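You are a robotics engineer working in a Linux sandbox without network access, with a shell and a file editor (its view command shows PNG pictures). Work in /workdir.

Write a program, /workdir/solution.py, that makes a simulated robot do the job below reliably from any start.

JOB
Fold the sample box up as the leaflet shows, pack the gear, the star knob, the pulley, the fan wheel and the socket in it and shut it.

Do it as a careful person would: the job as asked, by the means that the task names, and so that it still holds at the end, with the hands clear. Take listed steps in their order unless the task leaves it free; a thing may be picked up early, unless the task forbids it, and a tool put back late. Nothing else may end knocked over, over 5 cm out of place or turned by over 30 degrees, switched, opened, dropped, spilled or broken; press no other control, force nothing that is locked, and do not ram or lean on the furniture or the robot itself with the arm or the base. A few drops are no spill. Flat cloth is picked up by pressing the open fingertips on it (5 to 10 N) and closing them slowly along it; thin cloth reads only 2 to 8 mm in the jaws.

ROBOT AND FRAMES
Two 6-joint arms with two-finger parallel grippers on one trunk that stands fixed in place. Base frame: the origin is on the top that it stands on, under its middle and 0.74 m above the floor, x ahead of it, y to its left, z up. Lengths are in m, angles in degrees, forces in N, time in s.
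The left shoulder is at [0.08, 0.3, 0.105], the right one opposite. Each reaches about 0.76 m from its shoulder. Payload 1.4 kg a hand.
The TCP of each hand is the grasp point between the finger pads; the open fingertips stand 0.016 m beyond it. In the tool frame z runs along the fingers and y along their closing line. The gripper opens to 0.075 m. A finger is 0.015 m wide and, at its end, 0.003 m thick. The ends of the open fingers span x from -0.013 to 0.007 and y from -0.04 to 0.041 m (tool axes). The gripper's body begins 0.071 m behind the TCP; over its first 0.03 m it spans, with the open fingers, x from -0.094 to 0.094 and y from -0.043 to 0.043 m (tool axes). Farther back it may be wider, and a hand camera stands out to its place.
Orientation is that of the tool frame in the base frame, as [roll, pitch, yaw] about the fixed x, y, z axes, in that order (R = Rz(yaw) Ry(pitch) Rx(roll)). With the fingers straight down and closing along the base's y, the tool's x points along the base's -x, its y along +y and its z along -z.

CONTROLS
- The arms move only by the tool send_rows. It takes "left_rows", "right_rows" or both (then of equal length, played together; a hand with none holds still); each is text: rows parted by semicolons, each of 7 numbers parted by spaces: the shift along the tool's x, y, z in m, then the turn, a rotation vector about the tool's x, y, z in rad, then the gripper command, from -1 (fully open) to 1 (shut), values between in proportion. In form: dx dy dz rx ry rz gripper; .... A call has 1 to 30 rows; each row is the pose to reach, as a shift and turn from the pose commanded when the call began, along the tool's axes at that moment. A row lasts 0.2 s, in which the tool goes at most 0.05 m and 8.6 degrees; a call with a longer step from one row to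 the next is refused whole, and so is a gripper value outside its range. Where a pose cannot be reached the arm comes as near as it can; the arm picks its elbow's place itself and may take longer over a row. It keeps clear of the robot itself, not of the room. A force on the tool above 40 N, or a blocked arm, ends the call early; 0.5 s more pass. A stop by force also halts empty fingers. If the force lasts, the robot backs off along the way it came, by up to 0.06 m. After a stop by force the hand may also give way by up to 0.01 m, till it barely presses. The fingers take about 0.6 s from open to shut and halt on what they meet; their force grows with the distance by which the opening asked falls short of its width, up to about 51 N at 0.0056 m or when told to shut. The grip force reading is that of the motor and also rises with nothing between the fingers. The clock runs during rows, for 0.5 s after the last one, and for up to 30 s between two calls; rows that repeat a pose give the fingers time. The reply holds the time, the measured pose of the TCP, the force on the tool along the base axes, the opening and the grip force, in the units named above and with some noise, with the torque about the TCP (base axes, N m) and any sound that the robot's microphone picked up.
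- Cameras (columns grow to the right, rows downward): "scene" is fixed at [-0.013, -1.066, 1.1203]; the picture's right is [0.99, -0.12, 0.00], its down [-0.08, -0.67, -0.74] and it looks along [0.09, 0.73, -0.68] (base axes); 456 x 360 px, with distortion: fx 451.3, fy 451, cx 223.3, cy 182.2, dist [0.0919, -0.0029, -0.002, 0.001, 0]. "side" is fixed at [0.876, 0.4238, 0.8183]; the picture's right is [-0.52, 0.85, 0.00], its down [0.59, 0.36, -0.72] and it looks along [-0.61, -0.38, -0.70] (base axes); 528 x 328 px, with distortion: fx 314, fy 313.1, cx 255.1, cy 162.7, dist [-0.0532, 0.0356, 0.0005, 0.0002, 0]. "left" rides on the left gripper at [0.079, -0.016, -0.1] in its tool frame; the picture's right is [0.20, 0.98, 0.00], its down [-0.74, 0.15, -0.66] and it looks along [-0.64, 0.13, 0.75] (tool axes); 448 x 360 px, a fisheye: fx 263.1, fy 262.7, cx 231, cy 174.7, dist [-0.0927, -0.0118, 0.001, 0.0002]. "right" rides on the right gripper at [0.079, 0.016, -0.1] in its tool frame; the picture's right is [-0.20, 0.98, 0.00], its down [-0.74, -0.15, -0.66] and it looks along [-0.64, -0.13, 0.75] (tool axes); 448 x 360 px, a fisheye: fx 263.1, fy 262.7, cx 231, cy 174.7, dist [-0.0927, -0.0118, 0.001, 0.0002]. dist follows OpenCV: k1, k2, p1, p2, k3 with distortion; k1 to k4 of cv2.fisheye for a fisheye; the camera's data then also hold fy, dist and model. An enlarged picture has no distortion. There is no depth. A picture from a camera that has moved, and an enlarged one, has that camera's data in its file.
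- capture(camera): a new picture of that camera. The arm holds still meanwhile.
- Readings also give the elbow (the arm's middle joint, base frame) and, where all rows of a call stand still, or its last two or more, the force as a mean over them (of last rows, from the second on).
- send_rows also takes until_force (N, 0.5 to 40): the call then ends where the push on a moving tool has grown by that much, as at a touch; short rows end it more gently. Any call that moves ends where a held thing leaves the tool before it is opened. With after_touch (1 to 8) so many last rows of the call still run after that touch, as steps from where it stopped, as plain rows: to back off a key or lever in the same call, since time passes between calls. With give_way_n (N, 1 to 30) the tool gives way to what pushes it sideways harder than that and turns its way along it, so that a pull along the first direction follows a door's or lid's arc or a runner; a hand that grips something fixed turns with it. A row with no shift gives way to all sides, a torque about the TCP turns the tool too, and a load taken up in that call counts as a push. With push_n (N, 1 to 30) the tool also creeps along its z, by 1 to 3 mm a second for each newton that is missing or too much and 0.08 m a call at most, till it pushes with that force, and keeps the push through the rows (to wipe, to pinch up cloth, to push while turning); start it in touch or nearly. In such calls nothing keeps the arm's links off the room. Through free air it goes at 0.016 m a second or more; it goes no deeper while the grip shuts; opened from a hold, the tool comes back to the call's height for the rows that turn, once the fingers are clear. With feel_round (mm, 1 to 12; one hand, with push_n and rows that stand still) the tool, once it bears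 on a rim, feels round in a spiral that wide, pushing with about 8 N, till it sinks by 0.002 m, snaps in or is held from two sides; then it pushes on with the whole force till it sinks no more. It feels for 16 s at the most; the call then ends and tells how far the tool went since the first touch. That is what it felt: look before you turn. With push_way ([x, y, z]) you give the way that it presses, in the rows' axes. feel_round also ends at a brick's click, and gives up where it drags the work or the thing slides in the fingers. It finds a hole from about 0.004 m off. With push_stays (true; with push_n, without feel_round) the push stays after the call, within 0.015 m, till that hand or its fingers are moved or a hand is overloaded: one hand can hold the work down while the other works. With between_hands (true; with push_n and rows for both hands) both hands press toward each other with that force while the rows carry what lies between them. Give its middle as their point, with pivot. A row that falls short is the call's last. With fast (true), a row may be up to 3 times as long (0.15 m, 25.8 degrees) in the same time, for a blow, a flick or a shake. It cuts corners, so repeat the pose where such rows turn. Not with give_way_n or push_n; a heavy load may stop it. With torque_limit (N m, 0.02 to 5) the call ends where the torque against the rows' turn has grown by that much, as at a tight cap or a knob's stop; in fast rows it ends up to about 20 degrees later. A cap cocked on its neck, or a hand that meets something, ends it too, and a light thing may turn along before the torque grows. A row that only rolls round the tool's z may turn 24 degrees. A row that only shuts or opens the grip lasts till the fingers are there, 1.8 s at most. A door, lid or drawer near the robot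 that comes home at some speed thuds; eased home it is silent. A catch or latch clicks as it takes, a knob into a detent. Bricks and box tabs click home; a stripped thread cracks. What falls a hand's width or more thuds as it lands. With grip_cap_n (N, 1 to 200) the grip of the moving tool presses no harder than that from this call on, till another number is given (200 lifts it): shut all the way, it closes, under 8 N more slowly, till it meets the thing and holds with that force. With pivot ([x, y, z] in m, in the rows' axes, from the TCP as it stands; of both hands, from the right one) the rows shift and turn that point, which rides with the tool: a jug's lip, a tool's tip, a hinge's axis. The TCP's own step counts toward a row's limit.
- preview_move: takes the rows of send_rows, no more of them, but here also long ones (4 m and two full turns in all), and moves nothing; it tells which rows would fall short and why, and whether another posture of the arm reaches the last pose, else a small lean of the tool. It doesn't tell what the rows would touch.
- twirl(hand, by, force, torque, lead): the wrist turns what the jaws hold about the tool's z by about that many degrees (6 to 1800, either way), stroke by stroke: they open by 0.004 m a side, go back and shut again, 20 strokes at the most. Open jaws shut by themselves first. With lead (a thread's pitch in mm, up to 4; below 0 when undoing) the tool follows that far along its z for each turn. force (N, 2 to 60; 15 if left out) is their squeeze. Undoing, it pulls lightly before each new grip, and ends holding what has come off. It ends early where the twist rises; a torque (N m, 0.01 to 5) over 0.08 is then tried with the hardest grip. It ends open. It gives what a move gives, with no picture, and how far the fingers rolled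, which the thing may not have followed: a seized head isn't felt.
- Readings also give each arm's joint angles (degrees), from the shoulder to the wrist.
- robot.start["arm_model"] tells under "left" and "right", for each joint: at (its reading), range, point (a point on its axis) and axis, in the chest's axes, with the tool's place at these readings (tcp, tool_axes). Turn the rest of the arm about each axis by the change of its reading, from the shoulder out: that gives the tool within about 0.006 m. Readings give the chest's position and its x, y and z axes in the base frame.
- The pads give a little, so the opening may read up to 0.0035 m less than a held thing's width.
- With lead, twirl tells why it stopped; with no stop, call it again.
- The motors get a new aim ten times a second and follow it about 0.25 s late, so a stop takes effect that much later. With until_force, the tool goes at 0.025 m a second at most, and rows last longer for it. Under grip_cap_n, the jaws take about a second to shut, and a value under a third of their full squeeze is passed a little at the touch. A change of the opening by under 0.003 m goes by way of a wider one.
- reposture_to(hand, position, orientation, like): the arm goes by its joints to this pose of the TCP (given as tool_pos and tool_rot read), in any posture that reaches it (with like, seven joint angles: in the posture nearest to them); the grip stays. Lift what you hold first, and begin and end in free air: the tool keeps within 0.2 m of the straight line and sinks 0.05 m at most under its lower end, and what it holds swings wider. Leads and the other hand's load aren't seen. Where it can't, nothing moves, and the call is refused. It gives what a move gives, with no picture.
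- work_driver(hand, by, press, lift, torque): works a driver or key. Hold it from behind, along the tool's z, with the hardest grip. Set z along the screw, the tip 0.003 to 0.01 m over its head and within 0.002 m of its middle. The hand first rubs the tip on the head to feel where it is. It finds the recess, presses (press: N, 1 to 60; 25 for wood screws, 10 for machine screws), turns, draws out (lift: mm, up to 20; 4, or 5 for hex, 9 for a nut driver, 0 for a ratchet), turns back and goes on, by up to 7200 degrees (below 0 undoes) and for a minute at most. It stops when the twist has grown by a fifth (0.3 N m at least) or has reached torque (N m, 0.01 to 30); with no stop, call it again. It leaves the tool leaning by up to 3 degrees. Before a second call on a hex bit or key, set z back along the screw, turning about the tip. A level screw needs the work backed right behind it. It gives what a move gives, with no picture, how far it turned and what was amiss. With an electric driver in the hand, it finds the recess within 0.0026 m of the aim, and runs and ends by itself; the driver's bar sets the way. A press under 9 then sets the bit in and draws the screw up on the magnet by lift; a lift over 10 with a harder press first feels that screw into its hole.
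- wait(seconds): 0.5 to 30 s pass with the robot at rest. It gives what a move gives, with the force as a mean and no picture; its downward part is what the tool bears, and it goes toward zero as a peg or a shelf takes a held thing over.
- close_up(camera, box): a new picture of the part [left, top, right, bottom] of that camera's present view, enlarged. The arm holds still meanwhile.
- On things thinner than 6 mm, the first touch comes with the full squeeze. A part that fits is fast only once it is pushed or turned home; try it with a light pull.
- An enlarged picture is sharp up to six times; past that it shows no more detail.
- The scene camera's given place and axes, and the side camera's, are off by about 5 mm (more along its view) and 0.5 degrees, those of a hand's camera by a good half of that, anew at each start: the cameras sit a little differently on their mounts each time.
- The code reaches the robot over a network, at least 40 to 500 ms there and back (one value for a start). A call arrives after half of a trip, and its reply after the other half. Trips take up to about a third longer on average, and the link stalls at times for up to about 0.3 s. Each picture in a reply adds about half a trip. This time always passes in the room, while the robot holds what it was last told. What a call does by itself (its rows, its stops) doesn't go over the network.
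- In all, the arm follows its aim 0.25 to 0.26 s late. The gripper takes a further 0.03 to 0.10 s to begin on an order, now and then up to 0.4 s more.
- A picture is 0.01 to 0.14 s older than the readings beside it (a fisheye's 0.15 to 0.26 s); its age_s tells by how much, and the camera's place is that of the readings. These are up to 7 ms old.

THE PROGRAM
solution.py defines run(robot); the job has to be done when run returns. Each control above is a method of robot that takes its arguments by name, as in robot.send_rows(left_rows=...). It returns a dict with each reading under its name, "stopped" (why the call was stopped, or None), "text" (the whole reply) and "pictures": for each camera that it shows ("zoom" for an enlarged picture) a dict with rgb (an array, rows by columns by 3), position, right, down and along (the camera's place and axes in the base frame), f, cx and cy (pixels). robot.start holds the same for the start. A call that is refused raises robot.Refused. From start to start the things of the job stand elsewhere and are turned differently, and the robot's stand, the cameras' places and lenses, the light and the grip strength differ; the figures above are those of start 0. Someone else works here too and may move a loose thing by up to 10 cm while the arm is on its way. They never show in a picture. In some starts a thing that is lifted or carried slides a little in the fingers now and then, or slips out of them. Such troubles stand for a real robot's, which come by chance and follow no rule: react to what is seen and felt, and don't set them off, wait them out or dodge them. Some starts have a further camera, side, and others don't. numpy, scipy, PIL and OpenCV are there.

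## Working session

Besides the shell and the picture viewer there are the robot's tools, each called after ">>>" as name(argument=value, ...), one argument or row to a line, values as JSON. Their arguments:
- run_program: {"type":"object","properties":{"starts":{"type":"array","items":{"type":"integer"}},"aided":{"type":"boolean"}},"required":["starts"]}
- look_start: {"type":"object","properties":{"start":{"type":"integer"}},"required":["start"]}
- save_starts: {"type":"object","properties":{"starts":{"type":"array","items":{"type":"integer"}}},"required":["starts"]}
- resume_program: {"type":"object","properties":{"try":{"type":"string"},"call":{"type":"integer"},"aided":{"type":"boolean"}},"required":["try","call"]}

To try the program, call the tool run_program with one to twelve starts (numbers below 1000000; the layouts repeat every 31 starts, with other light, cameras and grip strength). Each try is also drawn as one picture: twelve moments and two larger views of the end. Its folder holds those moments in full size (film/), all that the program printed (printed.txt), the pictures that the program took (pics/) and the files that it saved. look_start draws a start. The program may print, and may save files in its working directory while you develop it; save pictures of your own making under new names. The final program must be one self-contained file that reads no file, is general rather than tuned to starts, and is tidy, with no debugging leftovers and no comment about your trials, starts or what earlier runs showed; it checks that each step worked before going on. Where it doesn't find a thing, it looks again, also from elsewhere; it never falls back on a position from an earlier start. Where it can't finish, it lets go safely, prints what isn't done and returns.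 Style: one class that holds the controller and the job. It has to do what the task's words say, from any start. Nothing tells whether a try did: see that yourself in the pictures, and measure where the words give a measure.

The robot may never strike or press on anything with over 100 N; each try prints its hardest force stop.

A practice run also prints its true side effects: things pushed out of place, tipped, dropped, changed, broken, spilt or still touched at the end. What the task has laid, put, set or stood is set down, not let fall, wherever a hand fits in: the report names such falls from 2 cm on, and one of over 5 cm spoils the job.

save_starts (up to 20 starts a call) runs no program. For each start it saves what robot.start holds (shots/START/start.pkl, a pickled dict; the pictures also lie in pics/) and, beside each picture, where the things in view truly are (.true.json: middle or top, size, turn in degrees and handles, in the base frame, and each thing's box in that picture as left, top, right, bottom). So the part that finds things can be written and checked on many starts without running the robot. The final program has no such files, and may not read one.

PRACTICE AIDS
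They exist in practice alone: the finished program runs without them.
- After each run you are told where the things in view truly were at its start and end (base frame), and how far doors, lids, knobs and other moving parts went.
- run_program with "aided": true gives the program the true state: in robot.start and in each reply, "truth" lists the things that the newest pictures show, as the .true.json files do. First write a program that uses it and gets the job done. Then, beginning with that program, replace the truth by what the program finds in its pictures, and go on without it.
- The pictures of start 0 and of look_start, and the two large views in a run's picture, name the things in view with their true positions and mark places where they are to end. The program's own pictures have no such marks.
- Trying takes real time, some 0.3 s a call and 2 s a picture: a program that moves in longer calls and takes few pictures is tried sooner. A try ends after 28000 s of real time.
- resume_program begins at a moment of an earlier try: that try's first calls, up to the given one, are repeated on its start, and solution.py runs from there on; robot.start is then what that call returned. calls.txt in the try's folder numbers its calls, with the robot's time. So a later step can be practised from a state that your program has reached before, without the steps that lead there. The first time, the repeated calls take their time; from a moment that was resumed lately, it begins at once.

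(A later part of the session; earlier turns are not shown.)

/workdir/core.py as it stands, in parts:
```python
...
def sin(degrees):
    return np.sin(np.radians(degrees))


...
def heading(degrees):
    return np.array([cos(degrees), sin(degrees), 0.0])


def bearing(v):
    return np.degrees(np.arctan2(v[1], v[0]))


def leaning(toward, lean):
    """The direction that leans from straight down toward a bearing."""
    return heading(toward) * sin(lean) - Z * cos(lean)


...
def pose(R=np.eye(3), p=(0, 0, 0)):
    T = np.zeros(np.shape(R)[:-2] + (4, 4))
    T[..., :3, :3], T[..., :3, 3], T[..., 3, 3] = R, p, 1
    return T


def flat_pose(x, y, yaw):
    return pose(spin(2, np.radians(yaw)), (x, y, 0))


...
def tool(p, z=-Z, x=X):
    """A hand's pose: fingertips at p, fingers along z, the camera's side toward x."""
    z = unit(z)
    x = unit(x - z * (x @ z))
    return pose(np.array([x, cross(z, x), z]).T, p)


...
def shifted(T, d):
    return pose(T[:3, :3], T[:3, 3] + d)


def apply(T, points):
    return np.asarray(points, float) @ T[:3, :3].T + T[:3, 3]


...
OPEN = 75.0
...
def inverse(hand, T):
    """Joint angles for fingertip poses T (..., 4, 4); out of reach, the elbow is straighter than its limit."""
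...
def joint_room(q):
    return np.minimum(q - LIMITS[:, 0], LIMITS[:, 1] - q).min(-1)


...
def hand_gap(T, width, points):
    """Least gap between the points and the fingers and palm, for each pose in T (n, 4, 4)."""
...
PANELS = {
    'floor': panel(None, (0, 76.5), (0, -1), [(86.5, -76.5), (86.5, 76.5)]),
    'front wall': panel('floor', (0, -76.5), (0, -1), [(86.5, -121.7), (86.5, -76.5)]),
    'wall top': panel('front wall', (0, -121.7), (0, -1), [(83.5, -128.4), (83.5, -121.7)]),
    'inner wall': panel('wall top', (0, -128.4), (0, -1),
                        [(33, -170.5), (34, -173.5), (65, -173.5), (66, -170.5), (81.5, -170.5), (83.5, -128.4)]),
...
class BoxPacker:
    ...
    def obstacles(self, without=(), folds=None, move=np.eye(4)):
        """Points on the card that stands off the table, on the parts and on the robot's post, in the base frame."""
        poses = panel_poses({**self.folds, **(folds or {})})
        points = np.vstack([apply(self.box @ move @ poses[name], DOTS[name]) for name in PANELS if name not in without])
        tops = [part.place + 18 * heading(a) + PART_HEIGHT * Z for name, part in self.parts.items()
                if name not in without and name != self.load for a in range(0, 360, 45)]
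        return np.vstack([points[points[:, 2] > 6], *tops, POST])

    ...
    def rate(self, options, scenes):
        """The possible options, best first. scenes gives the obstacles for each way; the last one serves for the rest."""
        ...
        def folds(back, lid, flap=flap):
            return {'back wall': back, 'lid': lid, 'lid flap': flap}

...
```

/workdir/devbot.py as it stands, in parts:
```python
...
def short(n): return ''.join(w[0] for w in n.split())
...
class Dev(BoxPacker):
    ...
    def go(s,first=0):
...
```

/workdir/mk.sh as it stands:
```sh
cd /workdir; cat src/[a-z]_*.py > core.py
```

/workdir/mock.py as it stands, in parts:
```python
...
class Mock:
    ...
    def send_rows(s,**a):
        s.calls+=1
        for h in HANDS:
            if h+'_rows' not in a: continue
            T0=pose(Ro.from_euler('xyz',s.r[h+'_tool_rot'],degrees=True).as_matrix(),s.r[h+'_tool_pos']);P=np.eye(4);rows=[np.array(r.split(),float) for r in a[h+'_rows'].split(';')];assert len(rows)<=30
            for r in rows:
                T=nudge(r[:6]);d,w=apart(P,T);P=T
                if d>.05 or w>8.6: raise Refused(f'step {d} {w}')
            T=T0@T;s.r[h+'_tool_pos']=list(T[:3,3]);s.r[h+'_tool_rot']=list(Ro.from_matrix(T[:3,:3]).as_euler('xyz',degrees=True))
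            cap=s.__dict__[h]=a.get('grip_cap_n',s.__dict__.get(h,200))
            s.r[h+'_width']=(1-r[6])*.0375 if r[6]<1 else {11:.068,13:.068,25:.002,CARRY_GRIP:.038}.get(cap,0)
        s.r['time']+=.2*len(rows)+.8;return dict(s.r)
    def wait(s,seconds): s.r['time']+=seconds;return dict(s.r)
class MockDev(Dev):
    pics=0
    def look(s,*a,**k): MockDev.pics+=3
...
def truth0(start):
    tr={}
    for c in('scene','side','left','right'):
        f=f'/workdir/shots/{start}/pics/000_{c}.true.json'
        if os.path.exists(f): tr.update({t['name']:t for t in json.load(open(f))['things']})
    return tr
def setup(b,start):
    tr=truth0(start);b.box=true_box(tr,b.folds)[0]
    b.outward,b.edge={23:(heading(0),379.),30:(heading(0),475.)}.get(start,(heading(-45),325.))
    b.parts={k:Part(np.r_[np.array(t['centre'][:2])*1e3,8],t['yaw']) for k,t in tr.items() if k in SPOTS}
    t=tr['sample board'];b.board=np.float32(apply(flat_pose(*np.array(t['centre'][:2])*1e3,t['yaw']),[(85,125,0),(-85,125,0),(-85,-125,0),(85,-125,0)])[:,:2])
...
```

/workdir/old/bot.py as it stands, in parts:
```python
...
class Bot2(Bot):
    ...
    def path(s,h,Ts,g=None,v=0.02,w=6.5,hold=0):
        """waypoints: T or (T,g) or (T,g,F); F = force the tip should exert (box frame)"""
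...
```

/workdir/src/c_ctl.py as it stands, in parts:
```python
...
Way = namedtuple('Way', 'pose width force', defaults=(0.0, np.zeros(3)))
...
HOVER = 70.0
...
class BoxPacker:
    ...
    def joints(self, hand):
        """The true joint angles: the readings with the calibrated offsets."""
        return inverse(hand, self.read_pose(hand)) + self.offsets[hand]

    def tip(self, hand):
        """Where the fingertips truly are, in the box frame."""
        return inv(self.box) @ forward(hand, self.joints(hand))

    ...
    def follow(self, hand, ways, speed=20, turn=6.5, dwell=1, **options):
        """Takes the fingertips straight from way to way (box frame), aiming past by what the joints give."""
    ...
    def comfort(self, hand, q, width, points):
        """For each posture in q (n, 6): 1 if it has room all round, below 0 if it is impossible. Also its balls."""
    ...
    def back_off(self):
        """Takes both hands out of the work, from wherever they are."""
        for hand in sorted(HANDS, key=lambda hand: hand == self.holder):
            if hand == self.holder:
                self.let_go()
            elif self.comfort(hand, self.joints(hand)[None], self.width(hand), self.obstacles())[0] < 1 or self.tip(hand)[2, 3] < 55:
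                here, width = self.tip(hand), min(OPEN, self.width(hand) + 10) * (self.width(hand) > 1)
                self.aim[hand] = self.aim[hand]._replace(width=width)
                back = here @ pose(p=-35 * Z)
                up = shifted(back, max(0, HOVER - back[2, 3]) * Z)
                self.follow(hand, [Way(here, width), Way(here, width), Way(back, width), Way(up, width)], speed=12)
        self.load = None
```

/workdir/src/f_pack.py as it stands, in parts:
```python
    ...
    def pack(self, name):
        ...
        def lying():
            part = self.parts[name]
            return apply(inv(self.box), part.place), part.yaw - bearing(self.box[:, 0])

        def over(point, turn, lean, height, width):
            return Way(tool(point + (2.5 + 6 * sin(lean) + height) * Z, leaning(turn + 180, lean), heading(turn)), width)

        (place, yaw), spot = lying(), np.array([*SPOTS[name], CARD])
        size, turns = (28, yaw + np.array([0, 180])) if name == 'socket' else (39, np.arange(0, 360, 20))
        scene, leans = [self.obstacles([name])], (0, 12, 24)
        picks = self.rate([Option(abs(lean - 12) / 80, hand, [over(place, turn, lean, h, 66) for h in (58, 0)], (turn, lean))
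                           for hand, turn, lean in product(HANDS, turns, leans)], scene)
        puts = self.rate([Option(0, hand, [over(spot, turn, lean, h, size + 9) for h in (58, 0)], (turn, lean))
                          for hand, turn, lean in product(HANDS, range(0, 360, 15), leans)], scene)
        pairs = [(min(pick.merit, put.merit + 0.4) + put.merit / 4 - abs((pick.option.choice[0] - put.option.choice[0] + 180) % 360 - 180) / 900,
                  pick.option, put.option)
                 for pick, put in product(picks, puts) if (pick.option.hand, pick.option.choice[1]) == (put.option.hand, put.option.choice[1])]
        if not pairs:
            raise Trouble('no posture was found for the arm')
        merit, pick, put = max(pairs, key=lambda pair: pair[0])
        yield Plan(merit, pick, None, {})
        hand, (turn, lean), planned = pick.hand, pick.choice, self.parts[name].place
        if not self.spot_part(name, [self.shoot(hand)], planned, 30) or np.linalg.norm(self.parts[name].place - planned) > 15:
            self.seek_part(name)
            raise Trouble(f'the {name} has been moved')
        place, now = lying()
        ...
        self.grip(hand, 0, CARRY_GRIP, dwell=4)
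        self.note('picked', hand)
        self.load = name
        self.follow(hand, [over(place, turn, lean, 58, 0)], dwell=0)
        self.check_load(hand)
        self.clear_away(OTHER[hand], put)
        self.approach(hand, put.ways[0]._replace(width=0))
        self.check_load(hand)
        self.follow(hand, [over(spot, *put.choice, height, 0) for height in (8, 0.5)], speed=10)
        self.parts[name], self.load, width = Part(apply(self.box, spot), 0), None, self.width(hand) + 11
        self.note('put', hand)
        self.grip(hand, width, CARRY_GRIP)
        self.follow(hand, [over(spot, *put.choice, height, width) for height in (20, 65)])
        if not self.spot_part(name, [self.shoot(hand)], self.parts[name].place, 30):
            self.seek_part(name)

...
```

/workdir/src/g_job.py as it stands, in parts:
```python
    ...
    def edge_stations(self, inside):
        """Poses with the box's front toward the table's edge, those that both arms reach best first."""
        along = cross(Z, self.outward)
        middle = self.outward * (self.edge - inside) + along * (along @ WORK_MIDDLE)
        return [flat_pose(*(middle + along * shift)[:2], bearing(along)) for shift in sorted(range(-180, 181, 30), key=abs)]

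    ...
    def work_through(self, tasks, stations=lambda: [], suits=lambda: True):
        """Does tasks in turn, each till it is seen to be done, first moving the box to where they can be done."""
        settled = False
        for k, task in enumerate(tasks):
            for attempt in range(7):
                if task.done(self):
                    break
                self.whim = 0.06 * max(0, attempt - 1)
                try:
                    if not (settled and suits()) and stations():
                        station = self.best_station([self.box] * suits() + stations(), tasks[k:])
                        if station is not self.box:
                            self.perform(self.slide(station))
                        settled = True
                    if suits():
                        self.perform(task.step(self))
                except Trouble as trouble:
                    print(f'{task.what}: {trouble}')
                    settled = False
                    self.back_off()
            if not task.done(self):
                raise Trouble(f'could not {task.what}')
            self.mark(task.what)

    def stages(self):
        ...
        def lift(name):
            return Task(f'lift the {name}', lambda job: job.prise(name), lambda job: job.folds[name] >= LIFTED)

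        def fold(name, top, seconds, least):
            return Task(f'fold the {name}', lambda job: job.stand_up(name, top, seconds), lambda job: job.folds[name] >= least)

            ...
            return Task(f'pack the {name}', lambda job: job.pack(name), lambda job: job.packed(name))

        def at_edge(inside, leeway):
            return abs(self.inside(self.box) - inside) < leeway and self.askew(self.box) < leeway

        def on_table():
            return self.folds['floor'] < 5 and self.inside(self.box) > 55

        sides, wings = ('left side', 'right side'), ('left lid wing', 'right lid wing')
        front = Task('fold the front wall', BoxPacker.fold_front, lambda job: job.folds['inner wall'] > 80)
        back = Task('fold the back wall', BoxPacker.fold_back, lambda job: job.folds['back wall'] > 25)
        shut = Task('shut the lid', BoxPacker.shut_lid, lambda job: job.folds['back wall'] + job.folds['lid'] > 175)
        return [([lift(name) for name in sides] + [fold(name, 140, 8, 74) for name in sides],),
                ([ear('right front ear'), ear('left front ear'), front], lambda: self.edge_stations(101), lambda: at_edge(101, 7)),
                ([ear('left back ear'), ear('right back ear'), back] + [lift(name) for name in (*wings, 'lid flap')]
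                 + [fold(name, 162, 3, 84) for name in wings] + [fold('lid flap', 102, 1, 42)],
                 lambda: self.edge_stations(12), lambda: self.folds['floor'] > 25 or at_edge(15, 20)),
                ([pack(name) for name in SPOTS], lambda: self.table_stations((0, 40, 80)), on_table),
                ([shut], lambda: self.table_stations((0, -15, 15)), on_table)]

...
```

```bash
cd /workdir; sed -i 's/\[self.box\] \* suits() + stations()/([self.box] if suits() else []) + stations()/' src/g_job.py; sh mk.sh; time python3 mock.py 1 2>&1 | head -150
```

```text
START 1 [224 11.0] 70
  plan ls m0.86: l (1, 25, 28) 
== MARK 13 lift the left side t=30 cpu=0
  plan rs m1.00: l (-1, 0, 28) 
== MARK 26 lift the right side t=57 cpu=0
  plan ls m1.00: r (1, 12, 0, 0) | l (90, 15, 50) [40 0.0]
== MARK 36 fold the left side t=86 cpu=0
  plan rs m1.00: l (-1, 12, 0, 0) | r (180, 15, 50) [-40 30]
== MARK 48 fold the right side t=123 cpu=1
    station [303 -13.4] 45 merit 0.90
  plan  m1.00: r ('left side', 0, 1, 0) 
  plan rfe m0.60: l (180, 0.5, 18, -15) | r (225, 15, 95) [-45 55]
== MARK 62 fold the right front ear t=167 cpu=2
  plan lfe m1.00: r (90, 0, 28, 0) | l (180, 30, 0) [45 35]
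== MARK 70 fold the left front ear t=195 cpu=3
  plan ls rs lfe rfe fw wt iw m0.80: r (-1, 30, 0) | l (180, 30, -95) [0.0 50]
== MARK 88 fold the front wall t=251 cpu=3
    station [366 -76] 45 merit 0.28
    station [345 -98] 45 merit 0.28
    station [388 -55] 45 merit 0.28
    station [324 -119] 45 merit 0.00
    station [409 -34] 45 merit 0.48
  plan  m1.00: r ('left side', 0, 1, 0) 
  plan lbe m0.83: r (270, 0, 28, -15) | l (135, 15, -50) [50 20]
== MARK 103 fold the left back ear t=297 cpu=14
  plan rbe m0.18: l (60, 0.5, 28, -15) | r (225, 15, -50) [-50 20]
== MARK 111 fold the right back ear t=327 cpu=14
  plan f bw m0.72: r (62, -1, 42, 0) | l (160, 44, -95) [0.0 110]
== MARK 121 fold the back wall t=358 cpu=15
  plan llw m1.00: l (1, 0, 28) 
== MARK 135 lift the left lid wing t=390 cpu=15
  plan rlw m1.00: l (-1, 0, 28) 
== MARK 148 lift the right lid wing t=417 cpu=15
  plan lf m0.81: l (1, 0, 28) 
== MARK 161 lift the lid flap t=446 cpu=15
  plan llw m0.81: r (1, 24, 0, -22) | l (0, 0, 0) [40 195]
== MARK 171 fold the left lid wing t=474 cpu=15
  plan rlw m1.00: l (-1, 12, 0, 0) | r (135, 15, 50) [-40 195]
== MARK 183 fold the right lid wing t=506 cpu=16
  plan lf m0.85: l (-1, 12, -18, 0) | r (180, 15, -50) [0.0 155]
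== MARK 194 fold the lid flap t=535 cpu=16
    station [310 -25] 0 merit 0.40
    station [310 -25] 40 merit 1.05
  plan  m0.85: r ('front wall', 0, 1, -15) 
  plan  m1.16: l (np.int64(140), 12) 
== MARK 210 pack the gear t=573 cpu=17
  plan  m1.21: l (np.int64(180), 12) 
== MARK 218 pack the star knob t=589 cpu=17
  plan  m0.99: l (np.int64(80), 24) 
== MARK 226 pack the pulley t=608 cpu=17
  plan  m0.99: l (np.int64(160), 24) 
== MARK 234 pack the fan wheel t=625 cpu=17
  plan  m1.25: l (np.float64(-182.0), 12) 
== MARK 242 pack the socket t=642 cpu=17
    station [310 -25] 40 merit 0.00
    station [310 -25] 0 merit 0.80
  plan  m0.60: r ('front wall', -30, 1, -30) 
  plan bw l lf m0.90: l (-1, 15, 0) | r (-1, 0, 0) [0.0 -72]
== MARK 271 shut the lid t=705 cpu=19
DONE
end t 710 calls 263 pics 205 cpu 19
real	0m19.004s
user	0m18.231s
sys	0m0.758s
```

```bash
cd /workdir; mkdir -p mk; (python3 mock.py $(seq 0 15) > mk/a.txt 2>&1 &  python3 mock.py $(seq 16 30) > mk/b.txt 2>&1; wait); cat mk/a.txt mk/b.txt | grep -v -e MARK -e '  plan' -e station | cut -c1-160
```

```text
START 0 [187 -5.8] 45
DONE
end t 705 calls 259 pics 199 cpu 19
START 1 [224 11.0] 70
DONE
end t 710 calls 263 pics 205 cpu 19
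START 2 [229 63] 39
DONE
end t 711 calls 264 pics 205 cpu 18
START 3 [214 42] 62
pack the gear: no place was found to work at
pack the gear: no place was found to work at
pack the gear: no place was found to work at
pack the gear: no place was found to work at
pack the gear: no place was found to work at
pack the gear: no place was found to work at
pack the gear: no place was found to work at
TROUBLE could not pack the gear
end t 538 calls 184 pics 141 cpu 27
START 4 [271 73] 38
DONE
end t 694 calls 256 pics 199 cpu 17
START 5 [263 68] 36
DONE
end t 694 calls 256 pics 199 cpu 18
START 6 [257 60] 75
pack the gear: no place was found to work at
pack the gear: no place was found to work at
pack the gear: no place was found to work at
pack the gear: no place was found to work at
pack the gear: no place was found to work at
pack the gear: no place was found to work at
pack the gear: no place was found to work at
TROUBLE could not pack the gear
end t 528 calls 184 pics 141 cpu 52
START 7 [188 28] 40
lift the left side: no posture was found for the arm
TROUBLE the right arm cannot reach
end t 2 calls 1 pics 0 cpu 0
START 8 [253 89] 38
DONE
end t 694 calls 256 pics 199 cpu 16
START 9 [220 27] 44
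DONE
end t 704 calls 257 pics 199 cpu 17
START 10 [250 68] 23
DONE
end t 696 calls 256 pics 199 cpu 18
START 11 [218 56] 37
DONE
end t 704 calls 258 pics 199 cpu 17
START 12 [217 13.1] 49
DONE
end t 702 calls 257 pics 199 cpu 18
START 13 [231 62] 43
pack the gear: no place was found to work at
pack the gear: no place was found to work at
pack the gear: no place was found to work at
pack the gear: no place was found to work at
pack the gear: no place was found to work at
pack the gear: no place was found to work at
pack the gear: no place was found to work at
TROUBLE could not pack the gear
end t 539 calls 186 pics 141 cpu 45
START 14 [248 82] 43
DONE
end t 695 calls 256 pics 199 cpu 15
START 15 [225 61] 37
DONE
end t 715 calls 264 pics 205 cpu 16
START 16 [225 16.9] 64
DONE
end t 715 calls 264 pics 205 cpu 19
START 17 [254 78] 36
DONE
end t 694 calls 256 pics 199 cpu 19
START 18 [227 26] 13
pack the gear: no place was found to work at
pack the gear: no place was found to work at
pack the gear: no place was found to work at
pack the gear: no place was found to work at
pack the gear: no place was found to work at
pack the gear: no place was found to work at
pack the gear: no place was found to work at
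TROUBLE could not pack the gear
end t 540 calls 186 pics 141 cpu 51
START 19 [284 92] 53
DONE
end t 699 calls 256 pics 199 cpu 18
START 20 [233 62] 57
pack the gear: no place was found to work at
pack the gear: no place was found to work at
pack the gear: no place was found to work at
pack the gear: no place was found to work at
pack the gear: no place was found to work at
pack the gear: no place was found to work at
pack the gear: no place was found to work at
TROUBLE could not pack the gear
end t 535 calls 184 pics 141 cpu 52
START 21 [252 58] 45
DONE
end t 699 calls 256 pics 199 cpu 17
Traceback (most recent call last):
  File "/workdir/mock.py", line 43, in <module>
    m=Mock(st);b=MockDev(m);setup(b,st);print('START',st,b.box[:2,3],'%.0f'%bearing(b.box[:,0]));MockDev.pics=0;b.go()
                            ~~~~~^^^^^^
  File "/workdir/mock.py", line 40, in setup
    t=tr['sample board'];b.board=np.float32(apply(flat_pose(*np.array(t['centre'][:2])*1e3,t['yaw']),[(85,125,0),(-85,125,0),(-85,-125,0),(85,-125,0)])[:,:2])
      ~~^^^^^^^^^^^^^^^^
KeyError: 'sample board'
```

```bash
cd /workdir; cat > t9.py <<'EOF'
from mock import *
for st in range(31):
    tr=truth0(st);s=pickle.load(open(f'/workdir/shots/{st}/start.pkl','rb'))
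    f=lambda k:'%s'%(np.array(tr[k]['centre'][:2])*1e3) if k in tr else '-'
    print(st,list(s['pictures']),'box',f('sample box'),tr['sample box']['yaw'],'board',f('sample board'),tr.get('sample board',{}).get('yaw'),*[short(k)+f(k) for k in SPOTS],[k for k in tr if 'box' not in k and k not in SPOTS and k!='sample board'])
EOF
python3 t9.py
```

```text
0 ['scene', 'right', 'left', 'side'] box [187 -6.0] 45.0 board [435 304] -132.0 g[409 382] sk[355 323] p[466 330] fw[413 270] s[524 278] []
1 ['scene', 'right', 'left', 'side'] box [224 11.0] 70.0 board [424 288] -142.0 g[411 369] sk[348 320] p[459 308] fw[396 258] s[507 246] []
2 ['scene', 'right', 'left', 'side'] box [229 63] 39.0 board [490 237] 45.0 g[513 158] sk[570 215] p[458 213] fw[514 270] s[403 268] []
3 ['scene', 'right', 'left', 'side'] box [214 42] 62.0 board [558 271] 138.0 g[636 298] sk[576 351] p[584 240] fw[524 293] s[531 182] []
4 ['scene', 'right', 'left', 'side'] box [271 73] 38.0 board [516 303] -43.0 g[438 278] sk[496 223] p[491 335] fw[550 280] s[545 392] []
5 ['scene', 'right', 'left', 'side'] box [263 68] 36.0 board [462 310] 24.0 g[454 228] sk[527 260] p[423 299] fw[496 331] s[391 371] []
6 ['scene', 'right', 'left', 'side'] box [257 60] 75.0 board [528 267] -143.0 g[517 348] sk[453 300] p[564 286] fw[500 238] s[611 224] []
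7 ['scene', 'right', 'left', 'side'] box [188 28] 40.0 board [468 209] -140.0 g[453 290] sk[391 239] p[503 230] fw[441 179] s[553 170] []
8 ['scene', 'right', 'left', 'side'] box [253 89] 38.0 board [456 341] -145.0 g[448 423] sk[382 378] p[492 359] fw[427 313] s[537 294] []
9 ['scene', 'right', 'left', 'side'] box [220 27] 44.0 board [419 296] 48.0 g[446 218] sk[500 278] p[388 271] fw[442 330] s[330 323] []
10 ['scene', 'right', 'left', 'side'] box [250 68] 23.0 board [398 393] -129.0 g[368 469] sk[317 407] p[428 420] fw[377 358] s[488 371] []
11 ['scene', 'right', 'left', 'side'] box [218 56] 37.0 board [452 375] 19.0 g[438 294] sk[513 321] p[412 368] fw[488 394] s[386 441] []
12 ['scene', 'right', 'left', 'side'] box [217 13.0] 49.0 board [368 326] -136.0 g[346 405] sk[289 349] p[401 350] fw[344 294] s[456 294] []
13 ['scene', 'right', 'left', 'side'] box [231 62] 43.0 board [524 302] -117.0 g[478 371] sk[442 299] p[548 335] fw[511 264] s[617 299] []
14 ['scene', 'right', 'left', 'side'] box [248 82] 43.0 board [409 374] 44.0 g[431 295] sk[488 350] p[377 350] fw[434 406] s[322 406] []
15 ['scene', 'right', 'left', 'side'] box [225 61] 37.0 board [515 281] 61.0 g[558 211] sk[597 281] p[490 249] fw[529 319] s[422 288] []
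16 ['scene', 'right', 'left', 'side'] box [225 17.0] 64.0 board [481 205] 137.0 g[560 230] sk[502 285] p[506 174] fw[448 229] s[453 117] []
17 ['scene', 'right', 'left', 'side'] box [254 78] 36.0 board [459 297] 60.0 g[502 227] sk[542 297] p[434 266] fw[474 335] s[366 304] []
18 ['scene', 'right', 'left', 'side'] box [227 26] 13.0 board [483 347] -109.0 g[428 408] sk[402 332] p[502 383] fw[476 307] s[576 357] []
19 ['scene', 'right', 'left', 'side'] box [284 92] 53.0 board [405 388] -141.0 g[391 469] sk[329 419] p[440 409] fw[378 358] s[489 348] []
20 ['scene', 'right', 'left', 'side'] box [233 62] 57.0 board [520 309] -147.0 g[514 391] sk[447 347] p[557 326] fw[490 282] s[600 261] []
21 ['scene', 'right', 'left', 'side'] box [252 58] 45.0 board [486 263] 45.0 g[509 184] sk[566 240] p[454 239] fw[510 296] s[399 294] []
22 ['scene', 'right', 'left', 'side'] box [248 58] 24.0 board - None g[548 373] sk[492 430] p[492 318] fw[436 375] s[436 264] []
23 ['scene', 'right', 'left', 'side'] box [194 99] 73.0 board [219 423] -179.0 g[258 496] sk[178 494] p[259 418] fw[179 416] s[261 340] []
24 ['scene', 'right', 'left', 'side'] box [215 21] 75.0 board [378 305] 45.0 g[401 226] sk[457 283] p[345 281] fw[402 338] s[290 336] []
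25 ['scene', 'right', 'left', 'side'] box [265 107] 40.0 board [462 267] 40.0 g[478 186] sk[539 238] p[428 246] fw[489 297] s[377 305] []
26 ['scene', 'right', 'left', 'side'] box [257 74] 33.0 board [418 350] 43.0 g[438 270] sk[496 324] p[385 327] fw[444 381] s[332 385] []
27 ['scene', 'right', 'left', 'side'] box [213 12.0] 50.0 board [421 269] 131.0 g[501 287] sk[449 347] p[443 235] fw[390 296] s[384 184] []
28 ['scene', 'right', 'left', 'side'] box [271 62] 48.0 board [493 288] 36.0 g[503 206] sk[568 253] p[457 269] fw[522 316] s[411 332] []
29 ['scene', 'right', 'left', 'side'] box [189 -5.0] 51.0 board [457 198] -147.0 g[451 280] sk[384 237] p[494 215] fw[426 171] s[536 149] []
30 ['scene', 'right', 'left', 'side'] box [267 -172] 92.0 board [261 193] 101.0 g[340 168] sk[324 247] p[263 153] fw[247 231] s[187 137] []
```

```bash
cd /workdir; python3 - <<'EOF'
import re
s=open('mock.py').read()
s=s.replace("t=tr['sample board'];","t=tr.get('sample board') or dict(centre=np.mean([tr[k]['centre'] for k in SPOTS if k!='socket']+[tr['socket']['centre']]*2,0),yaw=tr['gear']['yaw']);")
open('mock.py','w').write(s)
EOF
cat > t9.py <<'EOF'
from mock import *
def over(point, turn, lean, height, width):
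    return Way(tool(point + (2.5 + 6 * sin(lean) + height) * Z, leaning(turn + 180, lean), heading(turn)), width)
for st in (3,6,13,18,20,23,30,24):
    m=Mock(st);b=MockDev(m);setup(b,st);print(st,end=' ')
    for name in SPOTS:
        part=b.parts[name];place=apply(inv(b.box),part.place);yaw=part.yaw-bearing(b.box[:,0])
        turns=yaw+np.array([0,180]) if name=='socket' else np.arange(0,360,20)
        o=[]
        for lean in (0,12,24,33,42):
            r=b.rate([Option(0,h,[over(place,t,lean,k,66) for k in (58,0)],t) for h in HANDS for t in turns],[b.obstacles([name])])
            o.append('%.1f'%r[0].merit if r else '-')
        print(short(name),'/'.join(o),end=' | ')
    print()
b.folds.update({k:90. for k in b.folds});b.folds.update({'floor':0.,'back wall':36.,'lid':0.,'lid flap':53.});b.parts={}
for yaw in (0,40,80):
  for xy in ((310,-25),(340,0),(370,30)):
    b.box=flat_pose(*xy,yaw);print(xy,yaw,end=' ')
    for name in SPOTS:
        o=[]
        for lean in (0,12,24,33,42):
            r=b.rate([Option(0,'left',[over(np.array([*SPOTS[name],CARD]),t,lean,k,48) for k in (58,0)],t) for t in range(0,360,15)],[b.obstacles([name])])
            o.append('%.1f'%r[0].merit if r else '-')
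        print(short(name),'/'.join(o),end=' | ')
    print()
EOF
python3 t9.py
```

```text
3 g -/-/-/1.0/1.0 | sk -/-/1.0/1.0/1.0 | p -/-/1.0/1.0/1.0 | fw 0.5/1.0/1.0/1.0/1.0 | s -/0.5/1.0/1.0/1.0 | 
6 g 0.6/1.0/1.0/1.0/1.0 | sk 1.0/1.0/1.0/1.0/1.0 | p -/-/1.0/1.0/1.0 | fw 0.8/1.0/1.0/1.0/1.0 | s -/-/-/0.2/1.0 | 
13 g 1.0/1.0/1.0/1.0/1.0 | sk 1.0/1.0/1.0/1.0/1.0 | p -/0.3/1.0/1.0/1.0 | fw 0.8/1.0/1.0/1.0/1.0 | s -/-/-/-/- | 
18 g 1.0/1.0/1.0/1.0/1.0 | sk 1.0/1.0/1.0/1.0/1.0 | p 0.7/1.0/1.0/1.0/1.0 | fw 1.0/1.0/1.0/1.0/1.0 | s -/-/-/0.7/1.0 | 
20 g 0.6/1.0/1.0/1.0/1.0 | sk 1.0/1.0/1.0/1.0/1.0 | p -/-/1.0/1.0/1.0 | fw 1.0/1.0/1.0/1.0/1.0 | s -/-/-/1.0/1.0 | 
23 g 1.0/1.0/1.0/1.0/1.0 | sk 1.0/1.0/1.0/1.0/1.0 | p 1.0/1.0/1.0/1.0/1.0 | fw 1.0/1.0/1.0/0.7/0.7 | s 0.5/-/-/-/- | 
30 g 1.0/1.0/1.0/1.0/1.0 | sk 1.0/1.0/1.0/1.0/1.0 | p 1.0/1.0/1.0/1.0/1.0 | fw 1.0/1.0/1.0/1.0/1.0 | s 1.0/1.0/1.0/1.0/1.0 | 
24 g 1.0/1.0/1.0/1.0/1.0 | sk 1.0/1.0/1.0/1.0/1.0 | p 1.0/1.0/1.0/1.0/1.0 | fw 1.0/1.0/1.0/1.0/1.0 | s 1.0/1.0/1.0/1.0/1.0 | 
(310, -25) 0 g 0.9/0.6/0.5/-/- | sk 0.9/0.6/0.9/0.2/- | p 0.9/0.3/0.6/0.9/0.2 | fw -/0.3/0.6/0.9/0.2 | s 1.0/1.0/1.0/1.0/1.0 | 
(340, 0) 0 g 0.9/0.6/0.5/-/- | sk 0.9/0.6/0.9/0.2/- | p 0.9/0.3/0.6/0.9/0.2 | fw -/0.3/0.6/0.9/0.2 | s 1.0/1.0/1.0/1.0/1.0 | 
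(370, 30) 0 g 0.9/0.6/0.5/-/- | sk 0.7/0.6/0.9/0.2/- | p 0.9/0.3/0.6/0.9/0.2 | fw -/0.3/0.6/0.9/0.2 | s 1.0/1.0/1.0/1.0/1.0 | 
(310, -25) 40 g 0.9/0.6/0.9/-/- | sk 0.9/0.6/0.9/-/- | p 0.3/0.3/0.6/0.9/0.2 | fw 0.3/0.3/0.6/0.9/0.2 | s 1.0/1.0/1.0/1.0/1.0 | 
(340, 0) 40 g 0.9/0.6/0.9/-/- | sk 0.9/0.6/0.9/-/- | p 0.3/0.3/0.6/0.9/0.2 | fw 0.3/0.3/0.6/0.9/0.2 | s 1.0/1.0/1.0/1.0/1.0 | 
(370, 30) 40 g 0.9/0.6/0.9/-/- | sk 0.9/0.6/0.9/-/- | p 0.5/0.3/0.6/0.9/0.2 | fw 0.3/0.3/0.6/0.9/0.2 | s 1.0/1.0/1.0/1.0/1.0 | 
(310, -25) 80 g 0.9/0.6/0.9/0.2/- | sk 0.9/0.6/0.5/-/- | p -/0.3/0.6/0.9/0.2 | fw 0.9/0.3/0.6/0.9/0.2 | s 1.0/1.0/1.0/1.0/1.0 | 
(340, 0) 80 g 0.9/0.6/0.9/0.2/- | sk 0.9/0.6/0.5/-/- | p -/0.3/0.6/0.9/0.2 | fw 0.9/0.3/0.6/0.9/0.2 | s 1.0/1.0/1.0/1.0/1.0 | 
(370, 30) 80 g 0.9/0.6/0.9/0.2/- | sk 0.9/0.6/0.5/-/- | p -/0.3/0.6/0.9/0.2 | fw 0.9/0.3/0.6/0.9/0.2 | s 1.0/1.0/1.0/1.0/1.0 | 
```

```bash
cd /workdir; python3 - <<'EOF'
def sub(f,a,b):
    s=open(f).read();assert s.count(a)==1,(f,a,s.count(a));open(f,'w').write(s.replace(a,b))
f='src/f_pack.py'
sub(f,'''        size, turns = (28, yaw + np.array([0, 180])) if name == 'socket' else (39, np.arange(0, 360, 20))
        scene, leans = [self.obstacles([name])], (0, 12, 24)
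''','''        turns = yaw + np.arange(0, 360, 90 if name == 'socket' else 20)
        scene, leans = [self.obstacles([name])], (0, 12, 24, 36)
''')
sub(f,"over(spot, turn, lean, h, size + 9)","over(spot, turn, lean, h, 48)")
sub(f,'''        pairs = [(min(pick.merit, put.merit + 0.4) + put.merit / 4 - abs((pick.option.choice[0] - put.option.choice[0] + 180) % 360 - 180) / 900,
                  pick.option, put.option)
                 for pick, put in product(picks, puts) if (pick.option.hand, pick.option.choice[1]) == (put.option.hand, put.option.choice[1])]
''','''        pairs = []
        for pick, put in product(picks, puts):
            swing, tilt = np.abs((np.subtract(pick.option.choice, put.option.choice) + 180) % 360 - 180)
            if pick.option.hand == put.option.hand and tilt < 15:
                pairs.append((min(pick.merit, put.merit + 0.4) + put.merit / 4 - swing / 900 - tilt / 30, pick.option, put.option))
''')
sub(f,"[over(spot, *put.choice, height, 0) for height in (8, 0.5)]","[over(spot, *put.choice, height + 20 * abs(sin(lean - put.choice[1])), 0) for height in (8, 0.5)]")
f='src/g_job.py'
sub(f,'''        sides, wings = ('left side', 'right side'), ('left lid wing', 'right lid wing')
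''','''        near, far = sorted(('left side', 'right side'), key=lambda name: np.linalg.norm(apply(self.box, PANELS[name].hinge)))
        wings = ('left lid wing', 'right lid wing')
''')
sub(f,'''        return [([lift(name) for name in sides] + [fold(name, 140, 8, 74) for name in sides],),
''','''        return [([fold(far, 140, 8, 74)],),
                ([fold(near, 140, 8, 74)], lambda: self.edge_stations(101)),
''')
f='src/c_ctl.py'
sub(f,'''            elif self.comfort(hand, self.joints(hand)[None], self.width(hand), self.obstacles())[0] < 1 or self.tip(hand)[2, 3] < 55:
                here, width = self.tip(hand), min(OPEN, self.width(hand) + 10) * (self.width(hand) > 1)
                self.aim[hand] = self.aim[hand]._replace(width=width)
                back = here @ pose(p=-35 * Z)
                up = shifted(back, max(0, HOVER - back[2, 3]) * Z)
                self.follow(hand, [Way(here, width), Way(here, width), Way(back, width), Way(up, width)], speed=12)
''','''                continue
            here, width = self.tip(hand), min(OPEN, self.width(hand) + 10) * (self.width(hand) > 1)
            if here[2, 3] > 60 and hand_gap((self.box @ here)[None], width, self.obstacles())[0] > 10:
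                continue
            for back in (35, 15, 0):
                out = here @ pose(p=-back * Z)
                up = shifted(out, max(10, HOVER - out[2, 3]) * Z)
                if joint_room(inverse(hand, self.box @ np.array([out, up])) - self.offsets[hand]).min() > 0:
                    self.aim[hand] = self.aim[hand]._replace(width=width)
                    self.follow(hand, [Way(T, width) for T in (here, here, out, up)], speed=12)
                    break
''')
EOF
sh mk.sh; (python3 mock.py $(seq 0 15) > mk/a.txt 2>&1 &  python3 mock.py $(seq 16 30) > mk/b.txt 2>&1; wait); cat mk/a.txt mk/b.txt | grep -v -e MARK -e '  plan' -e station | cut -c1-160 | uniq | tr '\n' ' ' | sed 's/START/\n/g'
```

```text
 0 [187 -5.8] 45 DONE end t 702 calls 258 pics 199 cpu 15 
 1 [224 11.0] 70 DONE end t 705 calls 256 pics 199 cpu 14 
 2 [229 63] 39 DONE end t 707 calls 263 pics 205 cpu 17 
 3 [214 42] 62 DONE end t 697 calls 256 pics 199 cpu 17 
 4 [271 73] 38 DONE end t 698 calls 257 pics 199 cpu 16 
 5 [263 68] 36 DONE end t 700 calls 257 pics 199 cpu 16 
 6 [257 60] 75 DONE end t 706 calls 257 pics 199 cpu 18 
 7 [188 28] 40 DONE end t 718 calls 266 pics 205 cpu 21 
 8 [253 89] 38 DONE end t 698 calls 257 pics 199 cpu 19 
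 9 [220 27] 44 DONE end t 702 calls 256 pics 199 cpu 19 
 10 [250 68] 23 DONE end t 709 calls 260 pics 199 cpu 19 
 11 [218 56] 37 DONE end t 701 calls 257 pics 199 cpu 18 
 12 [217 13.1] 49 DONE end t 703 calls 256 pics 199 cpu 20 
 13 [231 62] 43 DONE end t 700 calls 257 pics 199 cpu 19 
 14 [248 82] 43 DONE end t 699 calls 257 pics 199 cpu 20 
 15 [225 61] 37 DONE end t 699 calls 257 pics 199 cpu 18 
 16 [225 16.9] 64 DONE end t 707 calls 257 pics 199 cpu 15 
 17 [254 78] 36 DONE end t 698 calls 257 pics 199 cpu 14 
 18 [227 26] 13 DONE end t 709 calls 260 pics 199 cpu 16 
 19 [284 92] 53 DONE end t 707 calls 257 pics 199 cpu 18 
 20 [233 62] 57 DONE end t 699 calls 256 pics 199 cpu 16 
 21 [252 58] 45 DONE end t 701 calls 258 pics 199 cpu 15 
 22 [248 58] 24 DONE end t 708 calls 260 pics 199 cpu 19 
 23 [194 99] 73 fold the right front ear: no place was found to work at TROUBLE could not fold the right front ear end t 128 calls 47 pics 30 cpu 75 
 24 [215 21] 75 DONE end t 706 calls 256 pics 199 cpu 19 
 25 [265 107] 40 DONE end t 698 calls 257 pics 199 cpu 19 
 26 [257 74] 33 DONE end t 705 calls 260 pics 199 cpu 20 
 27 [213 11.7] 50 DONE end t 717 calls 263 pics 205 cpu 20 
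 28 [271 62] 48 DONE end t 702 calls 256 pics 199 cpu 18 
 29 [189 -5.3] 51 DONE end t 716 calls 265 pics 205 cpu 21 
 30 [267 -172] 92 fold the right front ear: no place was found to work at TROUBLE could not fold the right front ear end t 123 calls 47 pics 30 cpu 31 
```

```bash
cd /workdir; cat > solution.py <<'EOF'
import sys;sys.path.insert(0,'/workdir')
from devbot import *
def run(robot):
    b=Dev(robot);b.cheat=True;b.until='survey';b.go()
EOF
```

```text
(no output)
```

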